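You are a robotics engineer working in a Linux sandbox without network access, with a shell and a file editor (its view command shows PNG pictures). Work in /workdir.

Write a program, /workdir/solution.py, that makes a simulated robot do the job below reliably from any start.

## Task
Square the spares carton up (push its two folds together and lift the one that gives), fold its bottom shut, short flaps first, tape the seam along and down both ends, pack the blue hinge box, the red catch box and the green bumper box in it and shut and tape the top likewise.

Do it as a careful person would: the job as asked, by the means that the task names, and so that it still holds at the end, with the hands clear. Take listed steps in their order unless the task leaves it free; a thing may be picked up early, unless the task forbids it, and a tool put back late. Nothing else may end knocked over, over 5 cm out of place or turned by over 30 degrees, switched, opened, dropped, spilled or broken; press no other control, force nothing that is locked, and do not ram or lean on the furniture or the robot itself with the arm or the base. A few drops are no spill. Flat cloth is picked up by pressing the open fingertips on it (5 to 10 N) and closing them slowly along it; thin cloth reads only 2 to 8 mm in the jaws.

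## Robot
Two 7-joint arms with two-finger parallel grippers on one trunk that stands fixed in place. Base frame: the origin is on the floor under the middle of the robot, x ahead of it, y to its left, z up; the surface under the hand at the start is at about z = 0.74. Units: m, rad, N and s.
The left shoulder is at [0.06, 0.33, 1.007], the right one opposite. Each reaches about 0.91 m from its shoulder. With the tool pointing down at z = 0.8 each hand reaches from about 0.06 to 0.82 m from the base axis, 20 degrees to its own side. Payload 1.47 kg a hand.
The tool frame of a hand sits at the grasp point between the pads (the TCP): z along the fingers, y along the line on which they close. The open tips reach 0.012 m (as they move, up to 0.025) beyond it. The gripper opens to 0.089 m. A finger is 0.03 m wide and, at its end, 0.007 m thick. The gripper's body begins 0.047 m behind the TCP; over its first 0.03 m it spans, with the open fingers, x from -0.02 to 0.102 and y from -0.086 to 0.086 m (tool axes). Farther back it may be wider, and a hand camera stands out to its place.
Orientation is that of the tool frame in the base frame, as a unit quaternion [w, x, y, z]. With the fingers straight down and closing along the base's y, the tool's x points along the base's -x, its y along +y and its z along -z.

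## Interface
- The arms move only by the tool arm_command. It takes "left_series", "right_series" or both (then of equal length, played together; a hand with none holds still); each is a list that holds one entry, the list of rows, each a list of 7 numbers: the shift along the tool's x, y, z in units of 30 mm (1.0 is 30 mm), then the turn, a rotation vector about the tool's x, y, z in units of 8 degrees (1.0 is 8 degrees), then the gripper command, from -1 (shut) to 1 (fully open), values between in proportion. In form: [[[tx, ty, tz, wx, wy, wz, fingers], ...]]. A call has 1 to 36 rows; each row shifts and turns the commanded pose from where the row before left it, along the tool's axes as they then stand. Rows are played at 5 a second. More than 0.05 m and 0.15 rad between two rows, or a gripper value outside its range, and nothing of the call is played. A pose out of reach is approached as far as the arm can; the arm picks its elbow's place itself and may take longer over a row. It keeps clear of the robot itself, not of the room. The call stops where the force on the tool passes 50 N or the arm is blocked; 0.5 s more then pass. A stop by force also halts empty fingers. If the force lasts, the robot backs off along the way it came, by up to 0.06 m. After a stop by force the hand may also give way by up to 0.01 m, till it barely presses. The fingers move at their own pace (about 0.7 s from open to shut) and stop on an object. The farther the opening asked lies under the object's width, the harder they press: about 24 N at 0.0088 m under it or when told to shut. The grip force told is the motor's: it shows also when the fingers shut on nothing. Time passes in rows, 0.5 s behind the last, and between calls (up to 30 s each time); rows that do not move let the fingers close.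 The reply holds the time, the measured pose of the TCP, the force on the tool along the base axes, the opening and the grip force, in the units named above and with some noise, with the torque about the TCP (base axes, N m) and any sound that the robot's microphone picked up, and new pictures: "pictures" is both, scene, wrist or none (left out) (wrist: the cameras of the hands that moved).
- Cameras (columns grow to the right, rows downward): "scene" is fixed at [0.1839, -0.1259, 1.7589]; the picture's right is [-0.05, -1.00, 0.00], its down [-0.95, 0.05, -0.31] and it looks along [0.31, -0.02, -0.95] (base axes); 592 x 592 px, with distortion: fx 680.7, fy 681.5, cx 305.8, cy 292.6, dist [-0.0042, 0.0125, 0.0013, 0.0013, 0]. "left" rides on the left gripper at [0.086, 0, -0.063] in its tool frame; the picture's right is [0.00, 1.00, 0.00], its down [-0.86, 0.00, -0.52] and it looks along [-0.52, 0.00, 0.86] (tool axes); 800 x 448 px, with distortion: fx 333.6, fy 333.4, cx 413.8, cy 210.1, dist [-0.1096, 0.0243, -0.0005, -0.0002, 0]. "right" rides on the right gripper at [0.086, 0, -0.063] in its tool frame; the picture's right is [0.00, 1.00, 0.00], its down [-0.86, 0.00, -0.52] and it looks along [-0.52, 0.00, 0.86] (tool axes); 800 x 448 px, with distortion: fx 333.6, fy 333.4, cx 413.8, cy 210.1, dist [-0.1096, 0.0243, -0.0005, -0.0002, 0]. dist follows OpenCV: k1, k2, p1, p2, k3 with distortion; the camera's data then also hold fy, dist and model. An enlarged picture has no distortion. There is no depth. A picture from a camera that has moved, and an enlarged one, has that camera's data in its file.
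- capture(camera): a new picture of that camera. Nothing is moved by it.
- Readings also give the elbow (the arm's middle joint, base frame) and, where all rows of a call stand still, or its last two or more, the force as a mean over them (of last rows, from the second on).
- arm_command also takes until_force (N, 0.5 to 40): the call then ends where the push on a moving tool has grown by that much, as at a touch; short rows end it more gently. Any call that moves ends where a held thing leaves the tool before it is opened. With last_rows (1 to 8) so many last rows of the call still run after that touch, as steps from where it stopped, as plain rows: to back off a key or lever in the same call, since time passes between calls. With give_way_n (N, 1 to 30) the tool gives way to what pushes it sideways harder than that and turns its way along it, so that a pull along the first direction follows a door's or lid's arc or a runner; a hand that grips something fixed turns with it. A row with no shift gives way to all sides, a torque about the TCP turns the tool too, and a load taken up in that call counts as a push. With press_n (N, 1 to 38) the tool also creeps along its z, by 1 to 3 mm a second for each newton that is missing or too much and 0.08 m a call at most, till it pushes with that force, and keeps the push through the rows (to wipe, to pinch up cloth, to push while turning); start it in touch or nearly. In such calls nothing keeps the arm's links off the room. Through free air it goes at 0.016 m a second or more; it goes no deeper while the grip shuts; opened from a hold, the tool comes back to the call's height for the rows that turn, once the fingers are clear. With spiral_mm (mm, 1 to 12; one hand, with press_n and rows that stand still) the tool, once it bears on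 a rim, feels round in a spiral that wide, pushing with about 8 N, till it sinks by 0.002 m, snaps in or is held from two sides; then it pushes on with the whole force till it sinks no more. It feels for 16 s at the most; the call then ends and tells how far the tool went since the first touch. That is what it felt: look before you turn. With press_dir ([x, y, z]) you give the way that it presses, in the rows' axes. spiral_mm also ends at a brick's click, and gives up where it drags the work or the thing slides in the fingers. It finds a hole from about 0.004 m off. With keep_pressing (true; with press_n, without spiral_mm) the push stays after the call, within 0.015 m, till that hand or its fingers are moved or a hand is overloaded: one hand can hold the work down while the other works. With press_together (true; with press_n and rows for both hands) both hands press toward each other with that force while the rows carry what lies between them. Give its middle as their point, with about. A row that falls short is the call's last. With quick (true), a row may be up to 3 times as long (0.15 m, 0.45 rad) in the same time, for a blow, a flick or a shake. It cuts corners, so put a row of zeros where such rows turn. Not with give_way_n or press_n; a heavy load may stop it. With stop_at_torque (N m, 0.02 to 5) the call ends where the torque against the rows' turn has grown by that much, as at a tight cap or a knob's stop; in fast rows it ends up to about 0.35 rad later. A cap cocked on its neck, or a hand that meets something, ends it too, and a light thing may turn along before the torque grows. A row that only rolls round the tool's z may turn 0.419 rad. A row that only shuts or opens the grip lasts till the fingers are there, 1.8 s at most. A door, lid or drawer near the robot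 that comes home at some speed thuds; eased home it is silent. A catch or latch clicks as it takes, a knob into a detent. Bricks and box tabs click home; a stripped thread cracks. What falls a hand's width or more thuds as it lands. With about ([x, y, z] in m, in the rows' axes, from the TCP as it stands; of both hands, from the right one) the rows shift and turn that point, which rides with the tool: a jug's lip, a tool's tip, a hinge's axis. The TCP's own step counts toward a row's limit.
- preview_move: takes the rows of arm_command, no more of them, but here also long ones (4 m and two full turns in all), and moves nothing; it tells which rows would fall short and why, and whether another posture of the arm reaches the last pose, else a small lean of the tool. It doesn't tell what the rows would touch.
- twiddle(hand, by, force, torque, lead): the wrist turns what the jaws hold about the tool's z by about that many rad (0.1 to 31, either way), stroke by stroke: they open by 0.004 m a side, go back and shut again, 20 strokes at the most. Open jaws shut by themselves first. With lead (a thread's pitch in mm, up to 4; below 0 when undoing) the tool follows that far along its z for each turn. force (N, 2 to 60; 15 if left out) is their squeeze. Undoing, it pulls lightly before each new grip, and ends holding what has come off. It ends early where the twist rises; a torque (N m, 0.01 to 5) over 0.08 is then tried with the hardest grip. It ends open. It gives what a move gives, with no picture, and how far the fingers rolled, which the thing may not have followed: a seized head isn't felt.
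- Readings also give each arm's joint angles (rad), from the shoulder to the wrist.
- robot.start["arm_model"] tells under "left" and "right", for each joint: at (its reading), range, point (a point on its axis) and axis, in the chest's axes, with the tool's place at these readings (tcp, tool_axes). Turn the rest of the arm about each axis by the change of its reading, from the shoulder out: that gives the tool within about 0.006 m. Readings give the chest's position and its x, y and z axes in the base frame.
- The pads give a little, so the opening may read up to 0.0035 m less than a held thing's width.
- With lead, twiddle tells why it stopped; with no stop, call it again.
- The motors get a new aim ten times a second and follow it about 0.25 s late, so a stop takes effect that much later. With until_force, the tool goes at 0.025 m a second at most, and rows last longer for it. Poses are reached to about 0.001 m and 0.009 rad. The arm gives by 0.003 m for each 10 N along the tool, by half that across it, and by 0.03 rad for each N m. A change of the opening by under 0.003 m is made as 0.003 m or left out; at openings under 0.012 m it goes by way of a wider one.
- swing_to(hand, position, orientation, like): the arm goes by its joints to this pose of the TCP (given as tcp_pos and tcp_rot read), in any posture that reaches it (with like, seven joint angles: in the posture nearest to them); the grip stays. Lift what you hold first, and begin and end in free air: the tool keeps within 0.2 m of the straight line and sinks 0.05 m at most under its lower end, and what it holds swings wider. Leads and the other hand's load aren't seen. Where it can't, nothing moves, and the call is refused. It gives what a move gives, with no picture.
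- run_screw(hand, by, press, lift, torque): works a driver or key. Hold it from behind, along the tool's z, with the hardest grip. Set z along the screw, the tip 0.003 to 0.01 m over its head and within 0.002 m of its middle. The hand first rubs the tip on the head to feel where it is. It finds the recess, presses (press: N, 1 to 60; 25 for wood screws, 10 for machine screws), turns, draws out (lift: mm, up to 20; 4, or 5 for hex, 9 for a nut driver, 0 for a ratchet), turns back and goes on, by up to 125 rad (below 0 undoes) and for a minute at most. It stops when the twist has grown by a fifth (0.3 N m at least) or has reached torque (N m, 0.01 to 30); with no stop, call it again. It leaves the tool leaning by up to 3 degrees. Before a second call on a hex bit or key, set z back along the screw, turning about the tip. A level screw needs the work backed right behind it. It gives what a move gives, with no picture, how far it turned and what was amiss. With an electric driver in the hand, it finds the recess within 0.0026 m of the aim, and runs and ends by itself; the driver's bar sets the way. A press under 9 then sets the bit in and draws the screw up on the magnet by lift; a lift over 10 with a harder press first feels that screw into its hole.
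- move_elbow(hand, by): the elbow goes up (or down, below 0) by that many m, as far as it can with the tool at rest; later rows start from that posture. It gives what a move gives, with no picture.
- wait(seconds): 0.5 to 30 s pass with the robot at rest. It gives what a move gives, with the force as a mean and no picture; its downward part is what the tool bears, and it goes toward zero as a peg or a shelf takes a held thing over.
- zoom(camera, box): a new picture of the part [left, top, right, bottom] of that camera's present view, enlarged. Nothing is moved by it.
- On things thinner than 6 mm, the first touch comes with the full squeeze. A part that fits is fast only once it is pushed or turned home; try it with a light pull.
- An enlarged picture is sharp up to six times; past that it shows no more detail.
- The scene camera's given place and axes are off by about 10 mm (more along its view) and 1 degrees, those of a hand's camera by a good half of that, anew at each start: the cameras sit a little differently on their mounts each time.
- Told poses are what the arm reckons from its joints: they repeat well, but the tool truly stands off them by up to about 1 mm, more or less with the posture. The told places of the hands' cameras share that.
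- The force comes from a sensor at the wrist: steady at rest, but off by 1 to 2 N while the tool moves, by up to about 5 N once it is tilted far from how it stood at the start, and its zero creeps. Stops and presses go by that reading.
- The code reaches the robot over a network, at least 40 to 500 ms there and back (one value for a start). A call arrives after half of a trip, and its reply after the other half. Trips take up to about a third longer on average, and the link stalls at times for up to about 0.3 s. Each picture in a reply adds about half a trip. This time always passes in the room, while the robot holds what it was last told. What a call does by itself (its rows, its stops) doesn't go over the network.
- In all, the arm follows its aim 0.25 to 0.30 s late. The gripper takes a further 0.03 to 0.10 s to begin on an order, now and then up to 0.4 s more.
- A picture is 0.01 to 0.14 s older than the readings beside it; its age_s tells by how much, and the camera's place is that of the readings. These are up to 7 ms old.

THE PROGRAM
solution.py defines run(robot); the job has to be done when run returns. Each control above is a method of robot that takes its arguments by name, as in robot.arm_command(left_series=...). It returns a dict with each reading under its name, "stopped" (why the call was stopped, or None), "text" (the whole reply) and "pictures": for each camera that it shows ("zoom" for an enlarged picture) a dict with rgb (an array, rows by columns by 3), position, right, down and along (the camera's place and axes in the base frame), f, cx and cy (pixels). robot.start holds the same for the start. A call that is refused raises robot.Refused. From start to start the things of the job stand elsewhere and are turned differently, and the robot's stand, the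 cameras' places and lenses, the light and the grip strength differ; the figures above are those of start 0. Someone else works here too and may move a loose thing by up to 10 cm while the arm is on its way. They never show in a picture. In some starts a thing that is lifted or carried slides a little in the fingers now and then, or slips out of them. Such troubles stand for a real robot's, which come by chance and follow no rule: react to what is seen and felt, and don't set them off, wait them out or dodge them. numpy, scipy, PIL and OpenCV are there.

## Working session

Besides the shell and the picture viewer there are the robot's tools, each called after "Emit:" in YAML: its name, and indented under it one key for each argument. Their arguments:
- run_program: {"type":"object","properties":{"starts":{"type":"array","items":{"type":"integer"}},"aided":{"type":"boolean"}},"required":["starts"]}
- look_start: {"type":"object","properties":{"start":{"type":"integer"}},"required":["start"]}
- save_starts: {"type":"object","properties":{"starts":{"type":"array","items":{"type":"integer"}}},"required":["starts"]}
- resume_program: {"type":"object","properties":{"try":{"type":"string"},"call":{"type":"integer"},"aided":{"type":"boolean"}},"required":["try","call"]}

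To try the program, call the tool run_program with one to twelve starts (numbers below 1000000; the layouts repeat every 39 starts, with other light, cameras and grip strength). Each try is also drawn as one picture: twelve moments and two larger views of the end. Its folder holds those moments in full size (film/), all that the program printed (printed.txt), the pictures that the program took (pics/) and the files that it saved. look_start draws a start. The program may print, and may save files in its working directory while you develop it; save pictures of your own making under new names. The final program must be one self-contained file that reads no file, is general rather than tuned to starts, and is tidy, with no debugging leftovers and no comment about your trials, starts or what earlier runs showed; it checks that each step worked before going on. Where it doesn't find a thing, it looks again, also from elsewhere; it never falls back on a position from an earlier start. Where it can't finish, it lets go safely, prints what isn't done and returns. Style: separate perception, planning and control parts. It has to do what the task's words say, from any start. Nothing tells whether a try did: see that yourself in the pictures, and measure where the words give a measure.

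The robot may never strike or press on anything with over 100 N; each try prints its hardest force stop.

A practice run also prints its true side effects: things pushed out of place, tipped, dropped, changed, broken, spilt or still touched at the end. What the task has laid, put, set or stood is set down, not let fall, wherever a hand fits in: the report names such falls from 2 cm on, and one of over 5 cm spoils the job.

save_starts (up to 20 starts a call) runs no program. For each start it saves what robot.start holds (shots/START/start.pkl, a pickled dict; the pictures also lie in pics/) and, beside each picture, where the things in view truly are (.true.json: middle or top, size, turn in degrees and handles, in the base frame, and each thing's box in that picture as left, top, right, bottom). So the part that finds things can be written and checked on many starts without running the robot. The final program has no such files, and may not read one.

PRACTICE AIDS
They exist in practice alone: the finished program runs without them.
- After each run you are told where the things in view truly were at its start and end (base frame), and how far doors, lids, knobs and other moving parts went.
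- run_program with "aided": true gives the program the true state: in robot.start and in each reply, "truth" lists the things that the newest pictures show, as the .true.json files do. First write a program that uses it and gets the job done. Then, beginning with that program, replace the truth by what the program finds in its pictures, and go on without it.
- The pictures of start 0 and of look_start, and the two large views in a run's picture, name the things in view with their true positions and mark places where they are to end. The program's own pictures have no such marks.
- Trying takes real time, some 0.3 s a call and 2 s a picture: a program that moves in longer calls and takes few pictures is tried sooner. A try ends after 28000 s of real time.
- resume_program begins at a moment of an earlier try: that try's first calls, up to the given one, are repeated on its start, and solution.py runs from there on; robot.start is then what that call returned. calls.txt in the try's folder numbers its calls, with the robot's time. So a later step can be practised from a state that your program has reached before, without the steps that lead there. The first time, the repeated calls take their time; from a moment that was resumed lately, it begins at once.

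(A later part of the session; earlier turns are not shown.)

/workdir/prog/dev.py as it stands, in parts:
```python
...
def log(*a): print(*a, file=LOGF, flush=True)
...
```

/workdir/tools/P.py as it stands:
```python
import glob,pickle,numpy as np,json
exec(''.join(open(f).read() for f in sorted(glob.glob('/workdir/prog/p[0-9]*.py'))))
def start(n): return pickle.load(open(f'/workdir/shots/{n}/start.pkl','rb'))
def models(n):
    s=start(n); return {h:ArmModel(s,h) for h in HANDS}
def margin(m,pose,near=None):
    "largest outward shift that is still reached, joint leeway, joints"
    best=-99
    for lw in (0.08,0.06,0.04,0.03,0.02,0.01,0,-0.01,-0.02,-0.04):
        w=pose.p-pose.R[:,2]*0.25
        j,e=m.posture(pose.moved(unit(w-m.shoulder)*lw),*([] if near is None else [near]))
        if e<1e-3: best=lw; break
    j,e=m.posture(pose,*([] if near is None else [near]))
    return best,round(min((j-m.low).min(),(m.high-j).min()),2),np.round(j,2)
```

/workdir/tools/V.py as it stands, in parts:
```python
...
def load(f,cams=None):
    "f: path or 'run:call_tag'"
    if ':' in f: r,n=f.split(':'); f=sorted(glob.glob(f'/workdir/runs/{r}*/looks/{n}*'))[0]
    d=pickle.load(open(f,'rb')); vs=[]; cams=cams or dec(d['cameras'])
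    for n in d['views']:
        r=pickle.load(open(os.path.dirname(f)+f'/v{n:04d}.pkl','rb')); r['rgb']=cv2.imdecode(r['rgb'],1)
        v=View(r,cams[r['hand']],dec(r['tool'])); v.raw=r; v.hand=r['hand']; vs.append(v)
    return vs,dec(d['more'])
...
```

```bash
cd /workdir; sed -n '331,$p' prog/p2_planning.py
```

```text
def on_handle(gun, along, turn, lean):
    """The hand on the lying gun's handle; `turn` is from the nose to the way in which its tips lead."""
    ahead = level(gun.heading + turn)
    return Pose(on_table(gun.place.apply(GUN_GRIP * Y + X * along), 0.032), leaning(ahead, lean, ahead))


def slides(gun, places, heading):
    """Ways for a hand on the handle to slide the gun through places and turn it toward `heading`, or to tip it flat."""
    turn = wrap(heading - gun.heading)
    for share, lean, way in itertools.product((1.0, 0.5, 0.25), np.radians([10, 30]), (0.0, pi)):
        stages = [gun] + [Gun.lying(xy, gun.heading, gun.stance) for xy in places]
        stages += [Gun.lying(places[-1], gun.heading + turn * share * s / 8, gun.stance) for s in range(1, 9)]
        start, *slide = [on_handle(stage, GUN_HANDLE.middle[0], way, lean) for stage in stages]
        tipped = Pose(start.p + Z * 0.012, rotation(level(gun.heading) * -0.55 * GUN_RESTS[gun.stance][2]) @ start.R)
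        yield [start] + ([tipped] if gun.stance in ON_EDGE else slide)


def rescue_paths(gun, home):
    """Waypoints for a hand on the handle of the fallen gun that bring it nearer to lying at home; the best first."""
    if gun.is_at(FOR_FLIPPING, 0.03, rad(15)):  # end over end, swivelling between the pads
        yield [on_handle(gun, -0.13, pi, rad(lean)).moved(level(gun.heading) * toward_nose + Z * up)
               for toward_nose, up, lean in ((0.0, 0.0, 10), (0.02, 0.12, 10), (0.06, 0.24, 10), (0.10, 0.31, 10),
                                             (0.12, 0.32, 65), (0.14, 0.25, 60), (0.20, 0.17, 50), (0.245, 0.08, 45),
                                             (0.26, 0.003, 40))]
    if gun.xy[1] > BEYOND_CARTON:
        heading = math.copysign(pi / 2, gun.heading)
        yield from slides(gun, LANE[1:] if gun.is_at(Gun.lying(LANE[0], heading, gun.stance), 0.04, rad(12))
                          else LANE[:1], heading)
    elif gun.stance == RIGHT_WAY_UP:
        yield from slides(gun, [(home if abs(wrap(home.heading - gun.heading)) < rad(45) else FOR_FLIPPING).xy],
                          home.heading)
    else:
        yield from slides(gun, [FOR_FLIPPING.xy], FOR_FLIPPING.heading)


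def roll_of(gun):
    """The lying gun's roll of tape, as a box to draw along."""
    return Box("red", gun.place.apply(GUN_CORE.middle)[:2], gun.heading, (0.1, 0.1, 2 * (gun.place.p[2] - TABLE)))


# ======================================================================================
# Planning: the boxes
# ======================================================================================

PACKING_DEPTH, MOVING_DEPTH = 0.013, 0.024  # how far below a box's top the fingertips go
PACKING_LEAN = rad(9)  # keeps the camera clear of the carton's side
LEAST_MARGIN, GOOD_MARGIN = 0.055, 0.09  # from the middle of a box to the table's edge
# Where the left hand comes low over the table as it squares and turns the carton.
LEFT_HAND_ROOM = Box("card", np.array([0.555, 0.15]), 0.0, (0.185, 0.22, 0.1))
# Where the boxes go along the carton, in turn, and how far the hand rolls to keep its knuckles off the end wall.
MIDDLE_SLOT = (0.002, 0.0)
SLOTS = [(-0.060, rad(22)), (0.062, rad(-22)), MIDDLE_SLOT]


@dataclass(frozen=True)
class Grasp:
    """A way to take a box. `turn` is that of the hand's camera from the box's length, `room` that beside each pad."""
    hand: str
    turn: float
    lean: float
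    depth: float
    roll: float = 0.0
    room: float = 0.008

    def width(self, box):
        return box.size[1 if abs(sin(self.turn)) < 0.5 else 0]

    def pose(self, box):
        ahead = level(box.heading + self.turn)
        height = max(box.size[2] - self.depth, 0.006 + FINGER_HALF_WIDTH * sin(self.lean))
        tips = on_table(box.xy, height) + ahead * 0.012 * sin(self.lean)
        pose = fingertips_at(tips, rotation(ahead * self.roll) @ leaning(ahead, self.lean, ahead), self.width(box))
        return pose.opened(min(self.width(box) + 2 * self.room, OPEN))


def distance_to_box(point, box):
    offset = abs(rotation(Z * box.heading)[:2, :2].T @ (point[:2] - box.xy))
    return norm(np.maximum(offset - np.array(box.size[:2]) / 2, 0))


def body_of(carton):
    """The standing carton without its flaps, as a box to keep the hands away from."""
    return Box("card", carton.xy, carton.heading, (LENGTH + 2 * CARD, WIDTH + 2 * CARD, carton.top[2] - TABLE))


def room_taken(carton):
    """The upright carton with its long flaps splayed, as a box to keep the hands away from."""
    return Box("card", carton.xy, carton.heading, (LENGTH + 0.02, WIDTH + 1.8 * FLAP, LONG_WALL + FLAP))


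def is_inside(box, carton):
    floor = Box("card", carton.xy, carton.heading, (LENGTH, WIDTH, CARD))
    return carton.stance == UPRIGHT and distance_to_box(box.xy, floor) == 0


def hand_clearance(pose, obstacles):
    """How near the hand's body comes to the obstacles on its way down to `pose`."""
    return min((distance_to_box(point, obstacle) for point in pose.apply(HAND_OUTLINE) for obstacle in obstacles
                if point[2] < TABLE + obstacle.size[2] + 0.015), default=1.0)


def grasp_clearance(grasp, box, obstacles):
    """How near the open fingers and the hand's body come to the obstacles."""
    pose = grasp.pose(box)
    ahead = level(box.heading + grasp.turn)
    corners = [on_table(box.xy) + pose.R[:, 1] * side * (pose.gap / 2 + 0.02) + ahead * x
               for side in (-1, 1) for x in (FINGER_HALF_WIDTH, 0.0, -FINGER_HALF_WIDTH - 0.03 * sin(grasp.lean))]
    return min([hand_clearance(pose, obstacles)]
               + [distance_to_box(corner, obstacle) for corner in corners for obstacle in obstacles])


def choose_grasp(box, obstacles, models, hands, turns, leans, depth):
    """The most upright grasp that is in reach and has room, or None. A box that stands on end has none."""
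    def awkwardness(grasp):
        outward = unit(on_table(box.xy) - on_table(models[grasp.hand].shoulder))
        return grasp.lean + 0.1 * hands.index(grasp.hand) - 0.1 * level(box.heading + grasp.turn) @ outward
    grasps = [Grasp(*way, depth) for way in itertools.product(hands, turns, leans) if box.size[2] < box.size[0]]
    for grasp in sorted(grasps, key=awkwardness):
        if grasp.width(box) < OPEN - 0.01 and grasp_clearance(grasp, box, obstacles) > 0.003 and all(
                models[grasp.hand].reaches(grasp.pose(box).moved(Z * up)) for up in (0.0, HOVER)):
            return grasp
    return None


def packing_grasp(box, obstacles, models):
    return choose_grasp(box, obstacles, models, ("left",), (0.0, pi), [PACKING_LEAN], PACKING_DEPTH)


def moving_grasp(box, obstacles, models):
    turns, leans = np.radians([0, 180, 90, -90]), np.radians([10, 25, 40, 52])
    return choose_grasp(box, obstacles, models, HANDS, turns, leans, MOVING_DEPTH)


def distance_between(a, b):
    return min(distance_to_box(corner, q) for p, q in ((a, b), (b, a)) for corner in p.blocks()[0].corners())


def in_the_way(box, carton, spare=0.0):
    """Whether the box lies where the carton is still to be slid, squared or turned, or the left hand works at it."""
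    goal = FOR_SQUARING
    start = replace(carton, corner=FLAT_CORNER).middle if carton.stance == LYING else goal.middle
    outlines = [Box("card", (start + (goal.middle - start) * s)[:2], carton.heading, FLAT_SIZE)
                for s in np.linspace(0.2, 1, 9)]
    room = min(distance_to_box(goal.middle, box) - 0.218, distance_between(box, LEFT_HAND_ROOM) - 0.001,
               *(distance_between(box, outline) - 0.02 for outline in outlines))
    return carton.stance != UPRIGHT and room < spare


def hems_in(other, box, grasp):
    """Whether `other` is in the way of this grasp of the box."""
    return grasp is not None and grasp_clearance(grasp, box, [other]) < 0.004


def parking_places(box, grasp, obstacles, edges):
    """The box at each free place beside the work; first those that are near, and far from the edges and each other."""
    def cost(xy):
        crowding = sum(max(0.0, 0.115 - norm(xy - other.xy)) for other in obstacles)
        return norm(xy - box.xy) - 2 * xy[1] + 8 * (max(0.0, GOOD_MARGIN - edges.margin(xy)) + crowding)
    spots = [xy for xy in grid((0.32, 0.74), (0.11, 0.32), 0.015) if edges.margin(xy) > LEAST_MARGIN]
    places = (replace(box, xy=xy, heading=ahead - grasp.turn)
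              for xy in sorted(spots, key=cost) for ahead in np.radians([10, 55, 100]))
    return (place for place in places if grasp_clearance(grasp, place, obstacles) > 0.01
            and all(min(distance_between(place, other), distance_to_box(place.xy, other)) > 0.02 for other in obstacles))


def pull_path(box, goal, obstacles, edges, models):
    """A hand, where its shut fingertips press on the box and where they draw it to; they lean as little as they can."""
    def toward(xy):
        return unit(on_table(xy) - on_table(box.xy))
    away = [-toward(obstacle.xy) for obstacle in obstacles]
    ways = [toward(goal)] + away
    hands = sorted(HANDS, key=lambda hand: norm(models[hand].shoulder[:2] - box.xy))
    for distance, way, hand in itertools.product((0.15, 0.07), ways, hands):
        for back, lean in itertools.product([toward(models[hand].shoulder)] + away, range(10, 61, 10)):
            start = fingertips_at(on_table(box.xy, box.size[2]) - back * 0.004, leaning(-back, rad(lean), -back), SHUT,
                                  x=-FINGER_HALF_WIDTH)
            path = [start.moved(way * gone) for gone in np.linspace(0, distance, 4)]
            if (edges.margin(box.xy + way[:2] * distance) > LEAST_MARGIN
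                    and all(hand_clearance(pose, obstacles) > 0.003 for pose in path)
                    and models[hand].reaches(path[0]) and models[hand].reaches(path[-1])):
                return hand, path[0], path[-1]
    raise Failure(f"something {box.colour} lies out of reach")


def packing_path(carton, grasp, box, slot):
    """The hand's poses above the carton, and when the box that it holds meets the carton's floor."""
    along, roll = slot
    placed = replace(box, xy=carton.xy + carton.along[:2] * along, heading=carton.heading + pi / 2 - grasp.turn)
    pose = grasp.pose(placed).moved(Z * 2 * CARD)
    edge = on_table(placed.xy, 2 * CARD) + carton.along * math.copysign(box.size[1] / 2, roll)
    turn = rotation(carton.across * roll)
    pose = Pose(edge + turn @ (pose.p - edge), turn @ pose.R)
    return pose.moved(Z * 0.19 + carton.along * 0.03 * np.sign(roll)), pose


def spreading_pose(carton):
    """Shut fingertips between the two boxes at the carton's ends."""
    tips = on_table(carton.xy, 0.021) + carton.along * MIDDLE_SLOT[0]
    return fingertips_at(tips, leaning(carton.across, PACKING_LEAN, carton.across), SHUT)


def above_opening(carton):
    """The pose from which the left camera sees the carton's floor."""
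    return spreading_pose(carton).moved(Z * 0.18).opened(OPEN)


def unpacking_grasp(carton, box):
    """A shallow, narrow grasp of a box that has fallen into the carton, with which the hand fits in; or None."""
    along = (box.xy - carton.xy) @ carton.along[:2]
    roll = np.interp(along, [-0.066, -0.015, 0.015, 0.066], np.radians([25, 0, 0, -25]))
    grasps = [Grasp("left", turn, PACKING_LEAN, 0.004 + 0.03 * abs(roll), roll, 0.004 + 0.012 * abs(roll))
              for turn in np.radians([0, 180, 90, -90]) if level(box.heading + turn) @ carton.across > cos(rad(40))]
    return next((grasp for grasp in grasps if grasp.width(box) < OPEN - 0.01
                 and abs(along) + grasp.width(box) / 2 + FINGER_THICKNESS + 0.004 < LENGTH / 2), None)
```

```bash
cd /workdir; cat prog/p3_control.py
```

```text
# ======================================================================================
# Control
# ======================================================================================

ROW_SECONDS, ROW_SHIFT, ROW_TURN, MOST_ROWS = 0.2, 0.03, rad(8), 36
TOUCHED, BLOCKED, TOO_FAR, DROPPED = "met something", "was blocked", "could not reach", "lost what it held"


class Arms:
    """Moves the two hands along paths given in the base frame, and keeps the latest readings."""

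    def __init__(self, robot):
        self.robot = robot
        self.readings = dict(robot.start)
        self.models = {hand: ArmModel(robot.start, hand) for hand in HANDS}
        self.aim = {hand: self.pose(hand) for hand in HANDS}
        self.loads = {}  # the width of what a hand holds

    # ---- readings

    def _note(self, reply):
        self.readings.update(reply)
        return reply

    def pose(self, hand):
        w, x, y, z = self.readings[hand + "_tcp_rot"]
        return Pose(np.array(self.readings[hand + "_tcp_pos"]), Rotation.from_quat([x, y, z, w]).as_matrix(),
                    min(self.readings[hand + "_finger_gap"], OPEN))

    def forces(self):
        return {hand: np.array(self.readings[hand + "_ft_force"]) for hand in HANDS}

    def joints(self, hand):
        return np.array(self.readings[hand + "_joint angles"])

    def picture(self, hand):
        return self._note(self.robot.capture(camera=hand))["pictures"][hand]

    def wait(self, seconds):
        self._note(self.robot.wait(seconds=seconds))

    # ---- playing rows

    def _settle(self, *hands):
        """Takes the measured poses as the commanded ones, as the robot does after a stop."""
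        for hand in hands:
            self.aim[hand] = self.pose(hand).opened(self.aim[hand].gap)

    def _rows(self, hand, poses):
        rows = []
        for pose in poses:
            last = self.aim[hand]
            self.aim[hand] = pose = pose.opened(last.gap if pose.gap is None else pose.gap)
            shift = last.R.T @ (pose.p - last.p) / ROW_SHIFT
            turn = rotation_vector(last.R.T @ pose.R) / ROW_TURN
            rows.append([*shift.tolist(), *turn.tolist(), float(np.clip(2 * pose.gap / OPEN - 1, -1, 1))])
        return rows

    def _lost_a_load(self):
        before = len(self.loads)
        self.loads = {hand: width for hand, width in self.loads.items() if self.pose(hand).gap > width / 2}
        return len(self.loads) < before

    def _play(self, paths, **options):
        """Plays one pose a row. Returns None, or why it ended early."""
        row, count = 0, len(next(iter(paths.values())))
        while row < count:
            series = {hand + "_series": [self._rows(hand, path[row:row + MOST_ROWS])] for hand, path in paths.items()}
            reply = self._note(self.robot.arm_command(pictures="none", **series, **options))
            stopped, too_far = reply["stopped"], "out of reach" in reply["text"]
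            self._settle(*(HANDS if stopped else paths if too_far else ()))
            if self._lost_a_load():
                return DROPPED
            if not stopped:
                if too_far:
                    return TOO_FAR
                row += MOST_ROWS
            elif "left the tool" in stopped:  # also told when fingers merely cease to press on something
                row += max(int(re.search(r"row (\d+)", stopped).group(1)) - 1, 0)
            else:
                return TOUCHED if "as much as was asked" in stopped else BLOCKED
        return None

    # ---- moves

    def attempt(self, paths, speed=0.15, spin=0.6, hold=1, **options):
        """Goes through each hand's waypoints, the hands in step. Returns None, or why it ended early."""
        paths = {hand: path if isinstance(path, list) else [path] for hand, path in paths.items()}
        rows = {hand: [] for hand in paths}
        here = {hand: self.aim[hand] for hand in paths}
        for i in range(max(map(len, paths.values()))):
            there = {hand: path[min(i, len(path) - 1)] for hand, path in paths.items()}
            turns = {hand: rotation_vector(here[hand].R.T @ there[hand].R) for hand in paths}
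            seconds = max(max(norm(there[hand].p - here[hand].p) / speed, norm(turns[hand]) / spin) for hand in paths)
            steps = max(1, math.ceil(seconds / ROW_SECONDS))
            for hand in paths:
                a, b = here[hand], there[hand]
                rows[hand] += [Pose(a.p + (b.p - a.p) * s, a.R @ rotation(turns[hand] * s), b.gap)
                               for s in np.arange(1, steps + 1) / steps]
            here = there
        return self._play({hand: path + path[-1:] * hold for hand, path in rows.items()}, **options)

    def move(self, paths, **options):
        """As `attempt`, for paths that have to be followed to their end."""
        why = self.attempt(paths, **options)
        if why:
            raise Failure(f"a hand {why}")

    def approach(self, paths, force=7.0):
        """Goes slowly along paths that should be free, but are not if something has been moved."""
        self.move(paths, speed=0.025, until_force=force)

    def touch(self, paths, force=3.0, speed=0.025):
        """Goes along the paths until a hand meets something. Tells whether one did."""
        why = self.attempt(paths, speed=speed, hold=0, until_force=force)
        if why in (TOO_FAR, DROPPED):
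            raise Failure(f"a hand {why}")
        return why is not None

    def push(self, wanted, most, free=None, give=0.0006):
        """Shifts the hands in short steps until each pushes as wanted: {hand: [(direction, force), ...]}.

        No hand goes farther than `most`. `free` is what the hands felt before they touched,
        and `give` about how far they yield for each newton.
        """
        free, start = free or self.forces(), dict(self.aim)
        pushes = [(hand, way, force) for hand in wanted for way, force in wanted[hand]]
        slack = np.array([0.8 + 0.06 * force for _, _, force in pushes])
        gains, last = np.full(len(pushes), give), np.zeros(len(pushes))
        for _ in range(20):
            missing = np.array([force + (self.forces()[hand] - free[hand]) @ way for hand, way, force in pushes])
            steps = np.clip(missing * gains, -0.006, 0.006) * (abs(missing) > slack)
            gains[steps * last < 0] /= 3
            last = np.where(steps == 0, last, steps)
            if abs(steps).max() < 0.0003:
                return
            goals = {hand: self.aim[hand] for hand in wanted}
            for (hand, way, _), step in zip(pushes, steps):
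                goals[hand] = goals[hand].moved(way * step)
            if any(norm(goals[hand].p - start[hand].p) > most for hand in wanted):
                break
            self.move(goals, speed=0.03)
        if np.any(missing > 2 * slack):
            raise Failure("a hand found nothing to push on")

    def grip(self, hand, width):
        """Shuts the jaws. Tells whether they hold something of this width."""
        self._play({hand: [self.aim[hand].opened(SHUT)] * 3})
        if abs(self.pose(hand).gap - width) < 0.005:
            self.loads[hand] = width
        return hand in self.loads

    def release(self, hand, gap):
        self.loads.pop(hand, None)
        self._play({hand: [self.aim[hand].opened(gap)] * 3})

    def set_down(self, hand, pose, gap):
        """Lowers what the hand holds from just above `pose` until it stands, and opens the jaws to `gap`."""
        self.touch({hand: pose.moved(-Z * 0.012).opened(None)}, force=2.5, speed=0.015)
        self.release(hand, gap)

    # ---- through free air

    def rise(self, hands, height, speed=0.2):
        """Lifts those of the hands that are lower straight up to `height`, as far as their reach allows."""
        low = {hand: self.models[hand].within_reach(self.aim[hand].at_height(height))
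               for hand in hands if self.aim[hand].p[2] < height - 0.005}
        why = low and self.attempt(low, speed=speed, hold=0)
        if why in (BLOCKED, DROPPED):
            raise Failure(f"a hand {why}")

    def travel(self, goals):
        """Goes straight to the goals, each wrist turning the way round that its joints allow."""
        planned = {hand: self.models[hand].posture(goal, self.joints(hand))[0] for hand, goal in goals.items()}
        paths = {hand: self.models[hand].transit(self.aim[hand], goal, self.joints(hand), planned[hand])
                 for hand, goal in goals.items()}
        why = TOO_FAR
        if all(paths.values()):
            count = max(map(len, paths.values()))
            why = self._play({hand: path + path[-1:] * (count + 2 - len(path)) for hand, path in paths.items()})
        if why in (BLOCKED, DROPPED):
            raise Failure(f"a hand {why}")
        for hand, goal in goals.items():
            if why:
                self.swing(hand, goal)
            elif hand not in self.loads and is_contorted(self.joints(hand), planned[hand]):
                with suppress(Failure):
                    self.swing(hand, goal)
            self._settle(hand)

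    def go_over(self, goals, height):
        """Rises to `height`, and travels at no less to above the goals."""
        self.rise(goals, height)
        self.travel({hand: self.models[hand].within_reach(goal.at_height(max(goal.p[2], height)))
                     for hand, goal in goals.items()})

    def raise_elbows(self):
        """Takes up the usual posture again where an upper arm has rolled aside, which would bring its forearm low."""
        for hand in HANDS:
            if abs(self.joints(hand)[2] - self.models[hand].posture(self.aim[hand])[0][2]) > 0.2:
                self.swing(hand, self.aim[hand])

    def swing(self, hand, goal):
        """Goes to `goal` by the joints, into the arm's usual posture."""
        x, y, z, w = Rotation.from_matrix(goal.R).as_quat().tolist()
        like, _ = self.models[hand].posture(goal)
        try:
            self._note(self.robot.swing_to(hand=hand, position=goal.p.tolist(), orientation=[w, x, y, z],
                                           like=like.tolist()))
        except self.robot.Refused as refusal:
            raise Failure(f"the {hand} arm found no way ({refusal})") from None
        self._settle(hand)
        self.move({hand: goal})
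        self._settle(hand)
```

```bash
cd /workdir; cat tools/dry.py; cat tools/sub.py; cat tools/ls.sh; cat tools/sm.sh; ls runs | tail -12; nproc
```

```text
# dry.py layouts... : kinematic dry run of squaring (parking, drag) and of taking the boxes, on true layouts
exec(open('/workdir/tools/P.py').read())
import sys
def f3(v, n=2): return '(' + ','.join(('%.' + str(n) + 'f') % x for x in v) + ')'
L=pickle.load(open('/workdir/out/layouts.pkl','rb'))
EDGES={**{29:(.352,.436),35:(.224,.288),3:(.304,.386),30:(.304,.386),34:(.304,.386),36:(.304,.386)},**pickle.load(open('/workdir/out/edges.pkl','rb'))}
def outline(p):
    g=p.gap/2; t=tip_reach(p.gap); k=np.interp(p.gap,[0,.043,.055,.0887],[.05,.0695,.074,.086])
    P=[(x,s*(g+y),z) for s in(-1,1) for x in(-.0155,.0155) for y,z in((0,t),(.0075,t),(.0135,t-.02))]
    P+=[(x,s*k,-.05) for s in(-1,1) for x in(-.0155,.0155)]+[(x,s*.051,z) for s in(-1,0,1) for x,z in((-.02,-.047),(.028,-.047),(-.038,-.1),(.036,-.1),(-.038,-.15),(.036,-.15))]
    P+=[(x,s*.012,-b) for s in(-1,1) for x,b in((.094,.066),(.106,.086),(.086,.098),(.073,.077),(-.055,.08),(-.055,.116))]
    P+=[(.045*cos(a),.045*sin(a),-b) for a in np.arange(0,6.2,.785) for b in(.18,.24)]
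    return p.p+np.array(P)@p.R.T
def dist(P,b):
    return np.linalg.norm(np.maximum(abs((P-b.middle)@b.axes)-b.half,0),axis=1).min()
class Fake(Arms):
    def __init__(s,st,job):
        s.robot=None; s.models={h:ArmModel(type('R',(),{'start':st}).start,h) for h in HANDS}; s.readings=dict(st)
        s.aim={h:Arms.pose(s,h) for h in HANDS}; s.q={h:Arms.joints(s,h) for h in HANDS}; s.loads={}; s.job=job; s.notes={}; s.rows=0
    def pose(s,h): return s.aim[h]
    def joints(s,h): return s.q[h]
    def forces(s): return {h:np.zeros(3) for h in HANDS}
    def wait(s,t): pass
    def push(s,*a,**k): pass
    def touch(s,paths,**k): s.move(paths); return False
    def set_down(s,h,pose,gap): s.move({h:pose.opened(None)}); s.release(h,gap)
    def grip(s,h,w): s.loads[h]=w; s.aim[h]=s.aim[h].opened(w); return True
    def swing(s,h,goal):
        s.q[h],e=s.models[h].posture(goal); s.aim[h]=goal.opened(s.aim[h].gap if goal.gap is None else goal.gap); s.note('swing '+h,-1)
        if e>.002: s.note('SWING FAIL '+h,-e)
    def note(s,what,v):
        fr=[f.name for f in traceback.extract_stack() if f.name in vars(Job) or f.name in vars(Scene)]
        k=what+' '+'>'.join([f for f in fr if f not in('go_over','__init__')][-2:]); s.notes[k]=min(s.notes.get(k,9),v)
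    def _play(s,paths,**o):
        n=len(next(iter(paths.values())))
        for i in range(n):
            s.rows+=1
            for h in paths:
                p=paths[h][i]; p=p.opened(s.aim[h].gap if p.gap is None else p.gap)
                q,e=s.models[h].solve(p,s.q[h],6)
                if e>.002: q,e=s.models[h].solve(p,q,30)
                s.q[h]=q; s.aim[h]=p
                if e>.003:
                    s.note('REACH '+h,-e)
                    if e>.02 or i==n-1:
                        s.aim[h]=s.models[h].chain(q)[0].opened(p.gap); return TOO_FAR
            O={h:outline(s.aim[h]) for h in HANDS}
            d=np.linalg.norm(O['left'][:,None]-O['right'][None],axis=2).min()
            if d<.04: s.note('hands',d)
            for h in paths:
                for b in s.job.scene.boxes.values():
                    if b.colour!=s.job.target or h!=s.job.hand:
                        d=dist(O[h],b.blocks()[0])
                        if d<.008: s.note(f'box {b.colour} {h}',d)
                if O[h][:,2].min()<TABLE-.002: s.note('table '+h,O[h][:,2].min()-TABLE)
                if s.job.leaf is not None:
                    P=(O[h]-s.job.leaf[0])@rotation(Z*s.job.leaf[1]); 
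                    d=np.maximum(np.maximum(abs(P[:,0])-.21,P[:,2]-.133),(-P[:,1]-.0965+(P[:,2]+.133)*.364)*.94).min()
                    if d<.02: s.note('leaflet '+h,d)
        return None
import traceback
def run(i):
    l=L[i]; T=l['T']; job=Job.__new__(Job); job.arms=a=Fake(start(i),job); job.scene=sc=Scene(a); job.gun_home=None; job.taken_from={}; job.slots=list(SLOTS)
    job.target=job.hand=None; job.leaf=(np.array(T['leaflet']['centre']),rad(T['leaflet']['yaw'])) if 'leaflet' in T else None
    sc.boxes={c:Box(c,np.array(t['centre'][:2]),rad(t['yaw']),BOX_SIZES[c]) for c in BOX_SIZES for k,t in T.items() if k.startswith(c) and 'box' in k}
    c=Carton(LYING,np.array(l['xy']),wrap(rad(l['yaw'])+2)-2,FLAT_CORNER); out=[]
    sc.edges=TableEdges(*EDGES.get(i,(.304,.336)))
    sc.glance=lambda *h:[None]*len(h)
    for h,p in overviews(.62).items(): a.swing(h,p)
    sc.look(looks_at(c.middle)); sc.look(looks_at(c.middle,rad(35),.2,.24)); sc.carton=c
    sc.see_box=lambda c,h:True
    def see_carton(*g,**k):
        sc.carton=g[0] if g else sc.carton; sc.look(looks_at(sc.carton.middle))
    sc.see_carton=see_carton
    globals()['find_box_again']=lambda *a:(None,1)
    pick=job.pick_box
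    def pick_box(c,g): job.target,job.hand=c,g.hand; out.append(f'{c[0]}:{g.hand[0]}{math.degrees(g.lean):.0f}'); return pick(c,g)
    job.pick_box=pick_box
    pull=job.pull_box
    def pull_box(c):
        out.append('PULL '+c); job.target=c; job.hand,s,e=pull_path(sc.boxes[c],sc.obstacles(),sc.edges,a.models); pull(c); sc.boxes[c]=replace(sc.boxes[c],xy=sc.boxes[c].xy+(e.p-s.p)[:2])
    job.pull_box=pull_box
    slide=job.slide_carton
    def slide_carton(g): job.target=None; out.append('slide'); slide(g)
    job.slide_carton=slide_carton
    try:
        job.square_carton()
        job.target=None; out.extend(f3(b.xy)+'WAY'*in_the_way(b,sc.carton) for b in sc.boxes.values()); job.bring_carton(BOTTOM_UP); job.bring_carton(UPRIGHT)
        for k in list(sc.boxes):
            job.park_boxes(lambda b:b.colour==k and job.is_unhandy(b))
            g=packing_grasp(sc.boxes[k],sc.obstacles(k),a.models)
            if not g: out.append('NOGRASP '+k); continue
            sc.carton=replace(FOR_TAPING,stance=UPRIGHT); job.target,job.hand=k,'left'; pick(k,g); a.release('left',OPEN); del sc.boxes[k]
    except Failure as e: out.append('FAIL '+str(e))
    print(i,f3([sc.edges.near,sc.edges.left]),*out,'|',*[f'[{k} {v*1000:.0f}]' for k,v in a.notes.items() if k.strip() not in('swing left','swing right')],flush=True)
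for i in map(int,sys.argv[1:]): run(i)
def sub(f,a,b):
    f={0:'p0_base',1:'p1_perception',2:'p2_planning',3:'p3_control',4:'p4_job','d':'dev'}[f]; f=f'/workdir/prog/{f}.py'
    s=open(f).read(); assert s.count(a)==1,(f,a,s.count(a)); open(f,'w').write(s.replace(a,b))
def between(f,a,b,new):
    "replace from start of a up to (not including) b"
    f={0:'p0_base',1:'p1_perception',2:'p2_planning',3:'p3_control',4:'p4_job','d':'dev'}[f]; f=f'/workdir/prog/{f}.py'
    s=open(f).read(); assert s.count(a)==1,(a,s.count(a)); i=s.index(a); j=s.index(b,i+1); open(f,'w').write(s[:i]+new+s[j:])
#!/bin/bash
# summary of a run: steps with time, perception results, oddities
d=$(ls -d runs/${1:-}* | tail -1)
awk '/^\[/{t=$2} /^--|^====|>>|!!!!|FAILED|REFUSED/{print t, $0; next} /!!|swing_to/{ if ($0 !~ /heard: (rip|snap)/ && $0 !~ /hand\): touch/) print }' $d/log.txt | grep -v -E "${2:-^$}" | sed -E 's/Grasp\(hand=.(l|r)[a-z]*., turn=([-0-9.]{1,4})[0-9]*, lean=([0-9.]{4})[0-9]*, depth=[0-9.]*\)/\1 t\2 l\3/; s/np.float64\(([-0-9.]{1,5})[0-9]*\)/\1/g' | cut -c1-190
# sm.sh run : tape lengths (mm down each end) per try + table edges + parking places
cd /workdir; python3 tools/tp.py $1 | awk '{print $2, gsub(/#/,"",$(NF-1))*2+2, gsub(/#/,"",$NF)*2+2}' | paste - - | paste - -
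088_start120
089_start120
090_start120
091_start120
092_start195
092_start196
092_start197
092_start199
092_start202
092_start215
092_start222
092_start226
2
```

```bash
cd /workdir; cat prog/p0_base.py
```

```text
"""Squares a flat carton up, shuts and tapes its bottom, packs three boxes and shuts and tapes its top.

The parts of this file: geometry and the shapes of things, perception (the two hand cameras),
planning (poses and paths), control (the arms), and the job itself.
"""
import itertools
import math
import re
from contextlib import suppress
from dataclasses import dataclass, field, replace
from functools import lru_cache, partial
from math import cos, pi, radians as rad, sin

import cv2
import numpy as np
from scipy.ndimage import map_coordinates
from scipy.spatial.transform import Rotation


class Failure(Exception):
    """A step could not be done."""


# ======================================================================================
# Geometry
# ======================================================================================

X, Y, Z = np.eye(3)
HANDS = ("left", "right")
OTHER = {"left": "right", "right": "left"}
SIDE = {"left": -1, "right": 1}  # the end or side of the carton at which each hand works
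TABLE = 0.74


def norm(v):
    return float(np.linalg.norm(v))


def unit(v):
    return np.asarray(v, float) / norm(v)


def level(heading):
    """The horizontal unit vector with this heading."""
    return np.array([cos(heading), sin(heading), 0.0])


def on_table(xy, height=0.0):
    return np.array([xy[0], xy[1], TABLE + height])


def wrap(angle, period=2 * pi):
    return (angle + period / 2) % period - period / 2


def rotation(vector):
    return cv2.Rodrigues(np.asarray(vector, float))[0]


def rotation_vector(matrix):
    return Rotation.from_matrix(matrix).as_rotvec()


def frame(z, x):
    """Axes with this z, and with x as near as can be to the one given."""
    z = unit(z)
    x = unit(x - z * (x @ z))
    return np.column_stack([x, np.cross(z, x), z])


def leaning(ahead, lean, camera=None):
    """Axes of a hand that points down, its tips leading toward `ahead`; the camera trails unless told."""
    return frame(ahead * sin(lean) - Z * cos(lean), -ahead if camera is None else camera)


@dataclass(frozen=True)
class Pose:
    """Place and axes of a TCP, and the opening of the jaws (None: as they are)."""
    p: np.ndarray
    R: np.ndarray
    gap: float = None

    def moved(self, shift):
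        return replace(self, p=self.p + shift)

    def backed(self, distance):
        return self.moved(-self.R[:, 2] * distance)

    def at_height(self, z):
        return self.moved(Z * (z - self.p[2]))

    def opened(self, gap):
        return replace(self, gap=gap)

    def apply(self, points):
        """Where points that are given in its own axes are."""
        return self.p + points @ self.R.T

    def then(self, other):
        """The pose that is `other` when seen from this one."""
        return Pose(self.apply(other.p), self.R @ other.R)

    def inverse(self):
        return Pose(-self.R.T @ self.p, self.R.T)

    def is_near(self, other, distance, angle):
        return norm(self.p - other.p) < distance and norm(rotation_vector(self.R.T @ other.R)) < angle

    def nudged(self, v):
        """Shifted by v[:3] and turned by v[3:], in its own axes."""
        return self.then(Pose(v[:3], rotation(v[3:])))


# ======================================================================================
# Shapes of the hand and of the things
# ======================================================================================

OPEN, SHUT = 0.0887, 0.0
FINGER_HALF_WIDTH = 0.0155
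FINGER_THICKNESS = 0.0075
CAMERA_PLACE = np.array([0.086, 0.0, -0.063])
CAMERA_PITCH = rad(31)
# Points on the knuckles, the camera and the hand's body, in the tool's axes.
HAND_OUTLINE = np.array([(x, side * half_width, -behind) for side in (-1, 0, 1) for x, half_width, behind in (
    (0.0, 0.078, 0.05), (0.106, 0.012, 0.085), (-0.02, 0.03, 0.047), (-0.055, 0.03, 0.08), (-0.055, 0.03, 0.115),
    (-0.04, 0.051, 0.15), (0.04, 0.051, 0.15))])


def tip_reach(gap):
    """How far the fingertips stand beyond the TCP; they swing on links as the jaws open."""
    return math.sqrt(0.055 ** 2 - (gap / 2 - 0.0082) ** 2) - 0.030


def fingertips_at(point, axes, gap, x=0.0, y=0.0):
    """The pose that puts the spot (x, y) of the plane of the fingertips at `point`."""
    return Pose(point - axes @ [x, y, tip_reach(gap)], axes, gap)


@dataclass(frozen=True)
class Block:
    """A cuboid: its middle, its axes as columns and its half sizes. With no height it is a disc."""
    middle: np.ndarray
    axes: np.ndarray
    half: np.ndarray

    def points(self, shares, inset=0.0):
        """The points of a grid through the block; `shares` runs from -1 to 1 along each of its axes."""
        grid = np.array(list(itertools.product(*shares))) * np.maximum(self.half - inset, 0)
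        return self.middle + grid @ self.axes.T

    def corners(self):
        return self.points([(-1, 1)] * 3)


@dataclass(frozen=True)
class TableEdges:
    """The x of the table's near edge and the y of its left edge."""
    near: float
    left: float

    def margin(self, xy):
        return min(xy[0] - self.near, self.left - xy[1])


CARD = 0.0035
LENGTH, WIDTH = 0.200, 0.140  # inside the carton
LONG_WALL, SHORT_WALL = 0.101, 0.0935  # heights, from crease to crease
FLAP = 0.071
FLAP_INSET = 0.003
FLAT_CORNER = rad(2)
FLAT_SIZE = (LENGTH + WIDTH, LONG_WALL + 2 * FLAP, 2 * CARD)
LYING, BOTTOM_UP, UPRIGHT = "lying", "bottom up", "upright"
LONG_FLAPS, SHORT_FLAPS = {"left": 0, "right": 2}, {"left": 3, "right": 1}  # the walls, by the hand that folds them


@dataclass(frozen=True)
class Carton:
    """The carton. `xy` is its axis when it stands, and the middle of its lowest wall when it lies.

    `corner` is the angle at its folds (near 0: flat). `flaps` holds the angles (0: open, pi/2: shut)
    of the four flaps at its upper end, or the end left of `heading` when it lies, then of the other four.
    """
    stance: str
    xy: np.ndarray
    heading: float
    corner: float = pi / 2
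    flaps: np.ndarray = field(default_factory=lambda: np.zeros(8))

    @property
    def along(self):
        return level(self.heading)

    @property
    def across(self):
        return level(self.heading + pi / 2)

    @property
    def middle(self):
        if self.stance == LYING:
            slant = self.along * cos(self.corner) + Z * sin(self.corner)
            return on_table(self.xy, CARD) + slant * WIDTH / 2
        return on_table(self.xy, LONG_WALL / 2 + (FLAP if self.stance == BOTTOM_UP else CARD / 2))

    @property
    def top(self):
        """The middle of the upper face of the standing carton, once that is shut."""
        return self.middle + Z * (LONG_WALL + CARD) / 2

    def parameters(self):
        return np.r_[self.xy, self.heading, self.corner, self.flaps]

    def with_parameters(self, v):
        return replace(self, xy=v[:2], heading=v[2], corner=v[3], flaps=v[4:])

    def with_flap(self, i, angle):
        return replace(self, flaps=np.where(np.arange(8) == i, angle, self.flaps))

    def is_at(self, place, distance, angle):
        return (self.stance == place.stance and norm(self.xy - place.xy) < distance
                and abs(wrap(self.heading - place.heading)) < angle)

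    def walls(self):
        """The four walls, with axes that run round the carton, outward and toward its upper end."""
        along = self.along
        inward, axis = (Z, self.across) if self.stance == LYING else (self.across, Z)
        slant = along * cos(self.corner) + inward * sin(self.corner)
        end = along * sin(self.corner) - inward * cos(self.corner)
        return [Block(self.middle + offset + outward * CARD / 2, np.column_stack([run, outward, axis]),
                      np.array([length, CARD, height]) / 2)
                for offset, run, outward, length, height in ((-slant * WIDTH / 2, along, -inward, LENGTH, LONG_WALL),
                                                             (along * LENGTH / 2, slant, end, WIDTH, SHORT_WALL),
                                                             (slant * WIDTH / 2, along, inward, LENGTH, LONG_WALL),
                                                             (-along * LENGTH / 2, slant, -end, WIDTH, SHORT_WALL))]

    def blocks(self):
        walls = self.walls()
        return walls + [flap_of(wall, angle, end) for end, angles in ((1, self.flaps[:4]), (-1, self.flaps[4:]))
                        for wall, angle in zip(walls, angles)]


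def flap_of(wall, angle, end=1):
    """The flap at one end of a wall, with axes along its crease, out of its face and toward its free edge."""
    run, outward, axis = wall.axes.T
    way, face = end * axis * cos(angle) - outward * sin(angle), outward * cos(angle) + end * axis * sin(angle)
    return Block(wall.middle + end * axis * wall.half[2] + way * FLAP / 2, np.column_stack([run, face, way]),
                 np.array([wall.half[0] - FLAP_INSET, CARD / 2, FLAP / 2]))


BOX_SIZES = {"blue": (0.095, 0.052, 0.036), "red": (0.075, 0.048, 0.038), "green": (0.060, 0.040, 0.028)}


@dataclass(frozen=True)
class Box:
    """A box on the table; `size` is its length (along `heading`), width and height as it lies."""
    colour: str
    xy: np.ndarray
    heading: float
    size: tuple

    def parameters(self):
        return np.r_[self.xy, self.heading]

    def with_parameters(self, v):
        return replace(self, xy=v[:2], heading=v[2])

    def is_at(self, place, distance, angle):
        return (self.size == place.size and norm(self.xy - place.xy) < distance
                and abs(wrap(self.heading - place.heading, pi)) < angle)

    def blocks(self):
        return [Block(on_table(self.xy, self.size[2] / 2), rotation(Z * self.heading), np.array(self.size) / 2)]


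# The tape gun's own axes: x from the handle to the nose, z along the roller, origin in its middle.
GUN_ROLLER = np.array([0.1415, -0.0505, 0.0])
GUN_GRIP = np.array([-0.058, -0.017, 0.003])
GUN_HANDLE_WIDTH = 0.022
ROLLER_RADIUS = 0.012
GUN_CORE = Block(np.array([0.0363, 0.010, 0.0264]), np.eye(3), np.array([0.0373, 0.0373, 0.0]))
GUN_HANDLE = Block(np.array([-0.0885, -0.017, 0.0]), np.eye(3), np.array([0.063, 0.0107, 0.0114]))
# On its other side a plate leaves only this of the handle to be seen, and a rim of the core.
GUN_BARE_HANDLE = Block(np.array([-0.096, -0.017, 0.0]), np.eye(3), np.array([0.0555, 0.0107, 0.0114]))
GUN_CORE_RIM = Block(np.array([0.037, 0.032, -0.0264]), np.eye(3), np.array([0.018, 0.004, 0.0]))
RIGHT_WAY_UP, ROLLER_DOWN, ROLLER_UP, UPSIDE_DOWN = "right way up", "roller down", "roller up", "upside down"
ON_EDGE = (ROLLER_DOWN, ROLLER_UP)
# How it rests on the table: the height of its middle, its pitch and its roll.
GUN_RESTS = {RIGHT_WAY_UP: (0.029, 0.0, 0.0), UPSIDE_DOWN: (0.029, 0.0, pi),
             ROLLER_DOWN: (0.046, rad(-7), pi / 2), ROLLER_UP: (0.049, rad(-21), -pi / 2)}


@dataclass(frozen=True)
class Gun:
    """The tape gun, at `pose` nudged by `nudge`. Its blocks are its red parts: the roll's core and the handle."""
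    pose: Pose
    stance: str = RIGHT_WAY_UP
    nudge: np.ndarray = field(default_factory=lambda: np.zeros(6))

    @staticmethod
    def lying(xy, heading, stance=RIGHT_WAY_UP):
        height, pitch, roll = GUN_RESTS[stance]
        return Gun(Pose(on_table(xy, height), rotation(Z * heading) @ rotation(Y * pitch) @ rotation(X * roll)), stance)

    @property
    def place(self):
        return self.pose.nudged(self.nudge)

    @property
    def xy(self):
        return self.place.p[:2]

    @property
    def heading(self):
        return math.atan2(*self.place.R[1::-1, 0])

    def is_at(self, other, distance, angle):
        return self.place.is_near(other.place, distance, angle)

    def parameters(self):
        return self.nudge

    def with_parameters(self, v):
        return replace(self, nudge=v)

    def blocks(self):
        place = self.place
        parts = [GUN_CORE, GUN_HANDLE] if self.stance == RIGHT_WAY_UP else [GUN_BARE_HANDLE]
        return [Block(place.apply(part.middle), place.R, part.half) for part in parts]
```

```bash
cd /workdir; sh tools/ls.sh 092_start195 | head -30; grep -n "body" runs/092_start195/log.txt | head -3 | cut -c1-600; python3 - <<'E'
import pickle
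L=pickle.load(open('/workdir/out/layouts.pkl','rb'))
for i,l in (L.items() if isinstance(L,dict) else enumerate(L)): print(i,[round(x,2) for x in l['xy']],round(l['yaw']),end=' | ')
E
```

```text
 ==== step 0 finding the things @0
[1] 4s swing_to |l F(0.0,0.3,0.2) lq(0.08,-0.18,0.23,1.99,-0.16,0.81,0.40) el(0.06,0.32,1.30)
[3] 9s swing_to |r F(0.9,-0.4,-1.4) rq(0.00,-0.26,0.00,2.08,0.00,0.78,0.00) el(0.04,-0.33,1.30)
21s   >> find_flat_carton[6] lying (0.4518,-0.1722) h161.1 a2.0 (-0,0,0,0,-0,0,-0,-0) s=0.89 ERR (1.8,0.4) h0.1 a-0.3 true(0,0,0,0) 7.4s
21s   >> find_table_edges[6] TableEdges(near=0.223, left=0.340) 0.1s
21s   >> find_gun[6] gun (0.5273,-0.6299,0.7690) h34.5 s=0.92 ERR (-0.7,1.1) h0.5  4.6s
21s   >> find_box[6] blue (0.4807,0.0085) h29.7 s=0.87 ERR (-0.3,2.5) h1.7 2.5s
21s   >> find_box[6] red (0.5771,0.1666) h145.6 s=0.89 ERR (-0.9,1.6) h-1.4 2.7s
21s   >> find_box[6] green (0.6472,-0.0472) h20.3 s=0.88 ERR (-2.8,-0.2) h1.3 2.5s
21s ==== step 1 squaring the carton @12
21s -- square_carton @12
21s -- park_boxes @12
21s -- park_box blue @12
21s -- pick_box blue Grasp(hand='left', turn=0.0, lean=0.174, depth=0.024, roll=0.0, room=0.008) @12
53s   >> find_box_again[1] blue (0.4793,0.0067) h28.4 s=0.70 ERR (-1.7,0.7) h0.4 0.0s
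58s   >> find_box_again[1] blue (0.4791,0.0074) h27.0 s=0.68 ERR (-1.9,1.4) h-1.0 0.0s
61s -- put_box left pose (0.4090,0.2436,0.7737) z(0.100,0.142,-0.985) @21
74s   >> find_box_again[1] blue (0.4087,0.2453) h56.0 s=0.73 ERR (-2.3,0.3) h1.0 0.0s
74s -- park_box red @28
74s -- pick_box red Grasp(hand='left', turn=3.141, lean=0.174, depth=0.024, roll=0.0, room=0.008) @28
82s   >> find_box_again[1] red (0.5760,0.1660) h145.7 s=0.85 ERR (-2.0,1.0) h-1.3 0.0s
87s   >> find_box_again[1] red (0.5764,0.1651) h147.7 s=0.75 ERR (-1.6,0.1) h0.7 0.0s
90s -- put_box left pose (0.6953,0.2432,0.7763) z(-0.030,0.171,-0.985) @37
105s   >> find_box_again[1] red (0.6939,0.2452) h-81.0 s=0.73 ERR (-2.1,0.2) h-1.0 0.0s
105s -- park_box green @44
105s -- pick_box green Grasp(hand='left', turn=-1.57, lean=0.174, depth=0.024, roll=0.0, room=0.008) @44
115s   >> find_box_again[1] green (0.6486,-0.0486) h18.4 s=0.70 ERR (-1.4,-1.6) h-0.6 0.0s
120s   >> find_box_again[1] green (0.6481,-0.0504) h17.0 s=0.62 ERR (-1.9,-3.4) h-2.0 0.0s
123s -- put_box left pose (0.6935,0.1247,0.7689) z(0.171,0.030,-0.985) @52
137s   >> find_box_again[1] green (0.6945,0.1258) h101.1 s=0.66 ERR (-0.5,1.8) h1.1 0.0s
78:[63] 145s x9 |l F(0.3,0.1,-0.1) e(-1,-0,20) |r F(-0.8,0.2,-0.6) e(-0,0,27) !! right hand out of reach, : row 4 (row 4: the arm would meet the robot's body; short by 0.005 m and 0.0 rad) rq(0.38,-0.46,-0.01,3.16,0.43,0.07,0.34) el(-0.02,-0.36,1.29)
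94:[74] 167s x9 |l F(0.2,-0.2,0.0) e(0,-0,15) |r F(-0.9,0.0,-0.5) e(1,-0,19) !! right hand out of reach, : row 5 (row 5: the arm would meet the robot's body; short by 0.004 m and 0.0 rad) rq(0.43,-0.41,-0.04,3.16,0.49,0.01,0.29) el(-0.00,-0.36,1.30)
110:[85] 190s x9 |l F(0.2,0.1,0.2) e(0,-1,30) |r F(-0.8,0.1,-0.6) e(0,-0,36) !! right hand out of reach, : row 2 (row 2: the arm would meet the robot's body; short by 0.005 m and 0.0 rad) rq(0.04,-0.54,0.52,3.09,1.02,0.26,-0.03) el(-0.05,-0.31,1.28)
0 [np.float64(0.45), np.float64(-0.17)] 161 | 1 [np.float64(0.59), np.float64(-0.11)] -78 | 2 [np.float64(0.55), np.float64(-0.23)] -137 | 3 [np.float64(0.59), np.float64(0.01)] -78 | 4 [np.float64(0.63), np.float64(-0.22)] -123 | 5 [np.float64(0.6), np.float64(-0.09)] -104 | 6 [np.float64(0.53), np.float64(-0.18)] -98 | 7 [np.float64(0.63), np.float64(-0.06)] -97 | 8 [np.float64(0.64), np.float64(-0.17)] -94 | 9 [np.float64(0.49), np.float64(-0.14)] -103 | 10 [np.float64(0.61), np.float64(-0.17)] -102 | 11 [np.float64(0.59), np.float64(-0.07)] -88 | 12 [np.float64(0.64), np.float64(-0.05)] -82 | 13 [np.float64(0.67), np.float64(-0.15)] -113 | 14 [np.float64(0.62), np.float64(-0.14)] -156 | 15 [np.float64(0.6), np.float64(-0.13)] -89 | 16 [np.float64(0.59), np.float64(-0.17)] -142 | 17 [np.float64(0.64), np.float64(-0.19)] 161 | 18 [np.float64(0.54), np.float64(-0.11)] -101 | 19 [np.float64(0.55), np.float64(-0.11)] -34 | 20 [np.float64(0.68), np.float64(-0.17)] -133 | 21 [np.float64(0.6), np.float64(-0.15)] -69 | 22 [np.float64(0.48), np.float64(-0.12)] -121 | 23 [np.float64(0.66), np.float64(-0.23)] -127 | 24 [np.float64(0.52), np.float64(-0.11)] -103 | 25 [np.float64(0.55), np.float64(0.02)] -97 | 26 [np.float64(0.54), np.float64(-0.1)] -101 | 27 [np.float64(0.62), np.float64(-0.06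)] -98 | 28 [np.float64(0.52), np.float64(-0.08)] -91 | 29 [np.float64(0.63), np.float64(0.16)] -175 | 30 [np.float64(0.6), np.float64(-0.13)] -89 | 31 [np.float64(0.65), np.float64(-0.19)] -147 | 32 [np.float64(0.52), np.float64(-0.17)] -66 | 33 [np.float64(0.53), np.float64(-0.09)] -78 | 34 [np.float64(0.67), np.float64(-0.11)] 165 | 35 [np.float64(0.6), np.float64(-0.1)] -149 | 36 [np.float64(0.48), np.float64(-0.03)] -140 | 37 [np.float64(0.58), np.float64(-0.15)] -127 | 38 [np.float64(0.56), np.float64(-0.19)] 171 | 
```

```bash
cd /workdir; python3 - <<'E'
import re,glob,collections
res=[]
for f in sorted(glob.glob('runs/0[7-9]*/log.txt')):
    step=''
    for line in open(f):
        if line.startswith('--'): step=line.split()[1]
        for m in re.finditer(r'([lr])q\(([-0-9.,]+)\)',line):
            q=[float(x) for x in m.group(2).split(',')]
            if q[3]>2.9: res.append((q[3],f.split('/')[1],step,m.group(1),'body' in line,q))
res.sort(reverse=True)
seen=set()
for r in res:
    k=r[1:5]
    if k in seen: continue
    seen.add(k); print(r)
E
grep -l "robot's body" runs/*/log.txt | tail -20; python3 -c "
import pickle
s=pickle.load(open('/workdir/shots/0/start.pkl','rb')); print(s['arm_model']['left']['range'])"
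```

```text
(3.16, '092_start195', 'slide_carton', 'r', True, [0.43, -0.41, -0.04, 3.16, 0.49, 0.01, 0.29])
(3.13, '091_start120', 'carry', 'r', True, [-0.31, -1.71, 0.02, 3.13, 0.72, 1.24, 2.43])
runs/050_start3/log.txt
runs/051_start3/log.txt
runs/052_start2/log.txt
runs/091_start120/log.txt
runs/092_start195/log.txt
[[-3.05433, 3.05433], [-2.02458, 2.05949], [-3.05433, 3.05433], [-0.05236, 3.15905], [-3.05433, 3.05433], [-1.65806, 3.10669], [-3.05433, 3.05433]]
```

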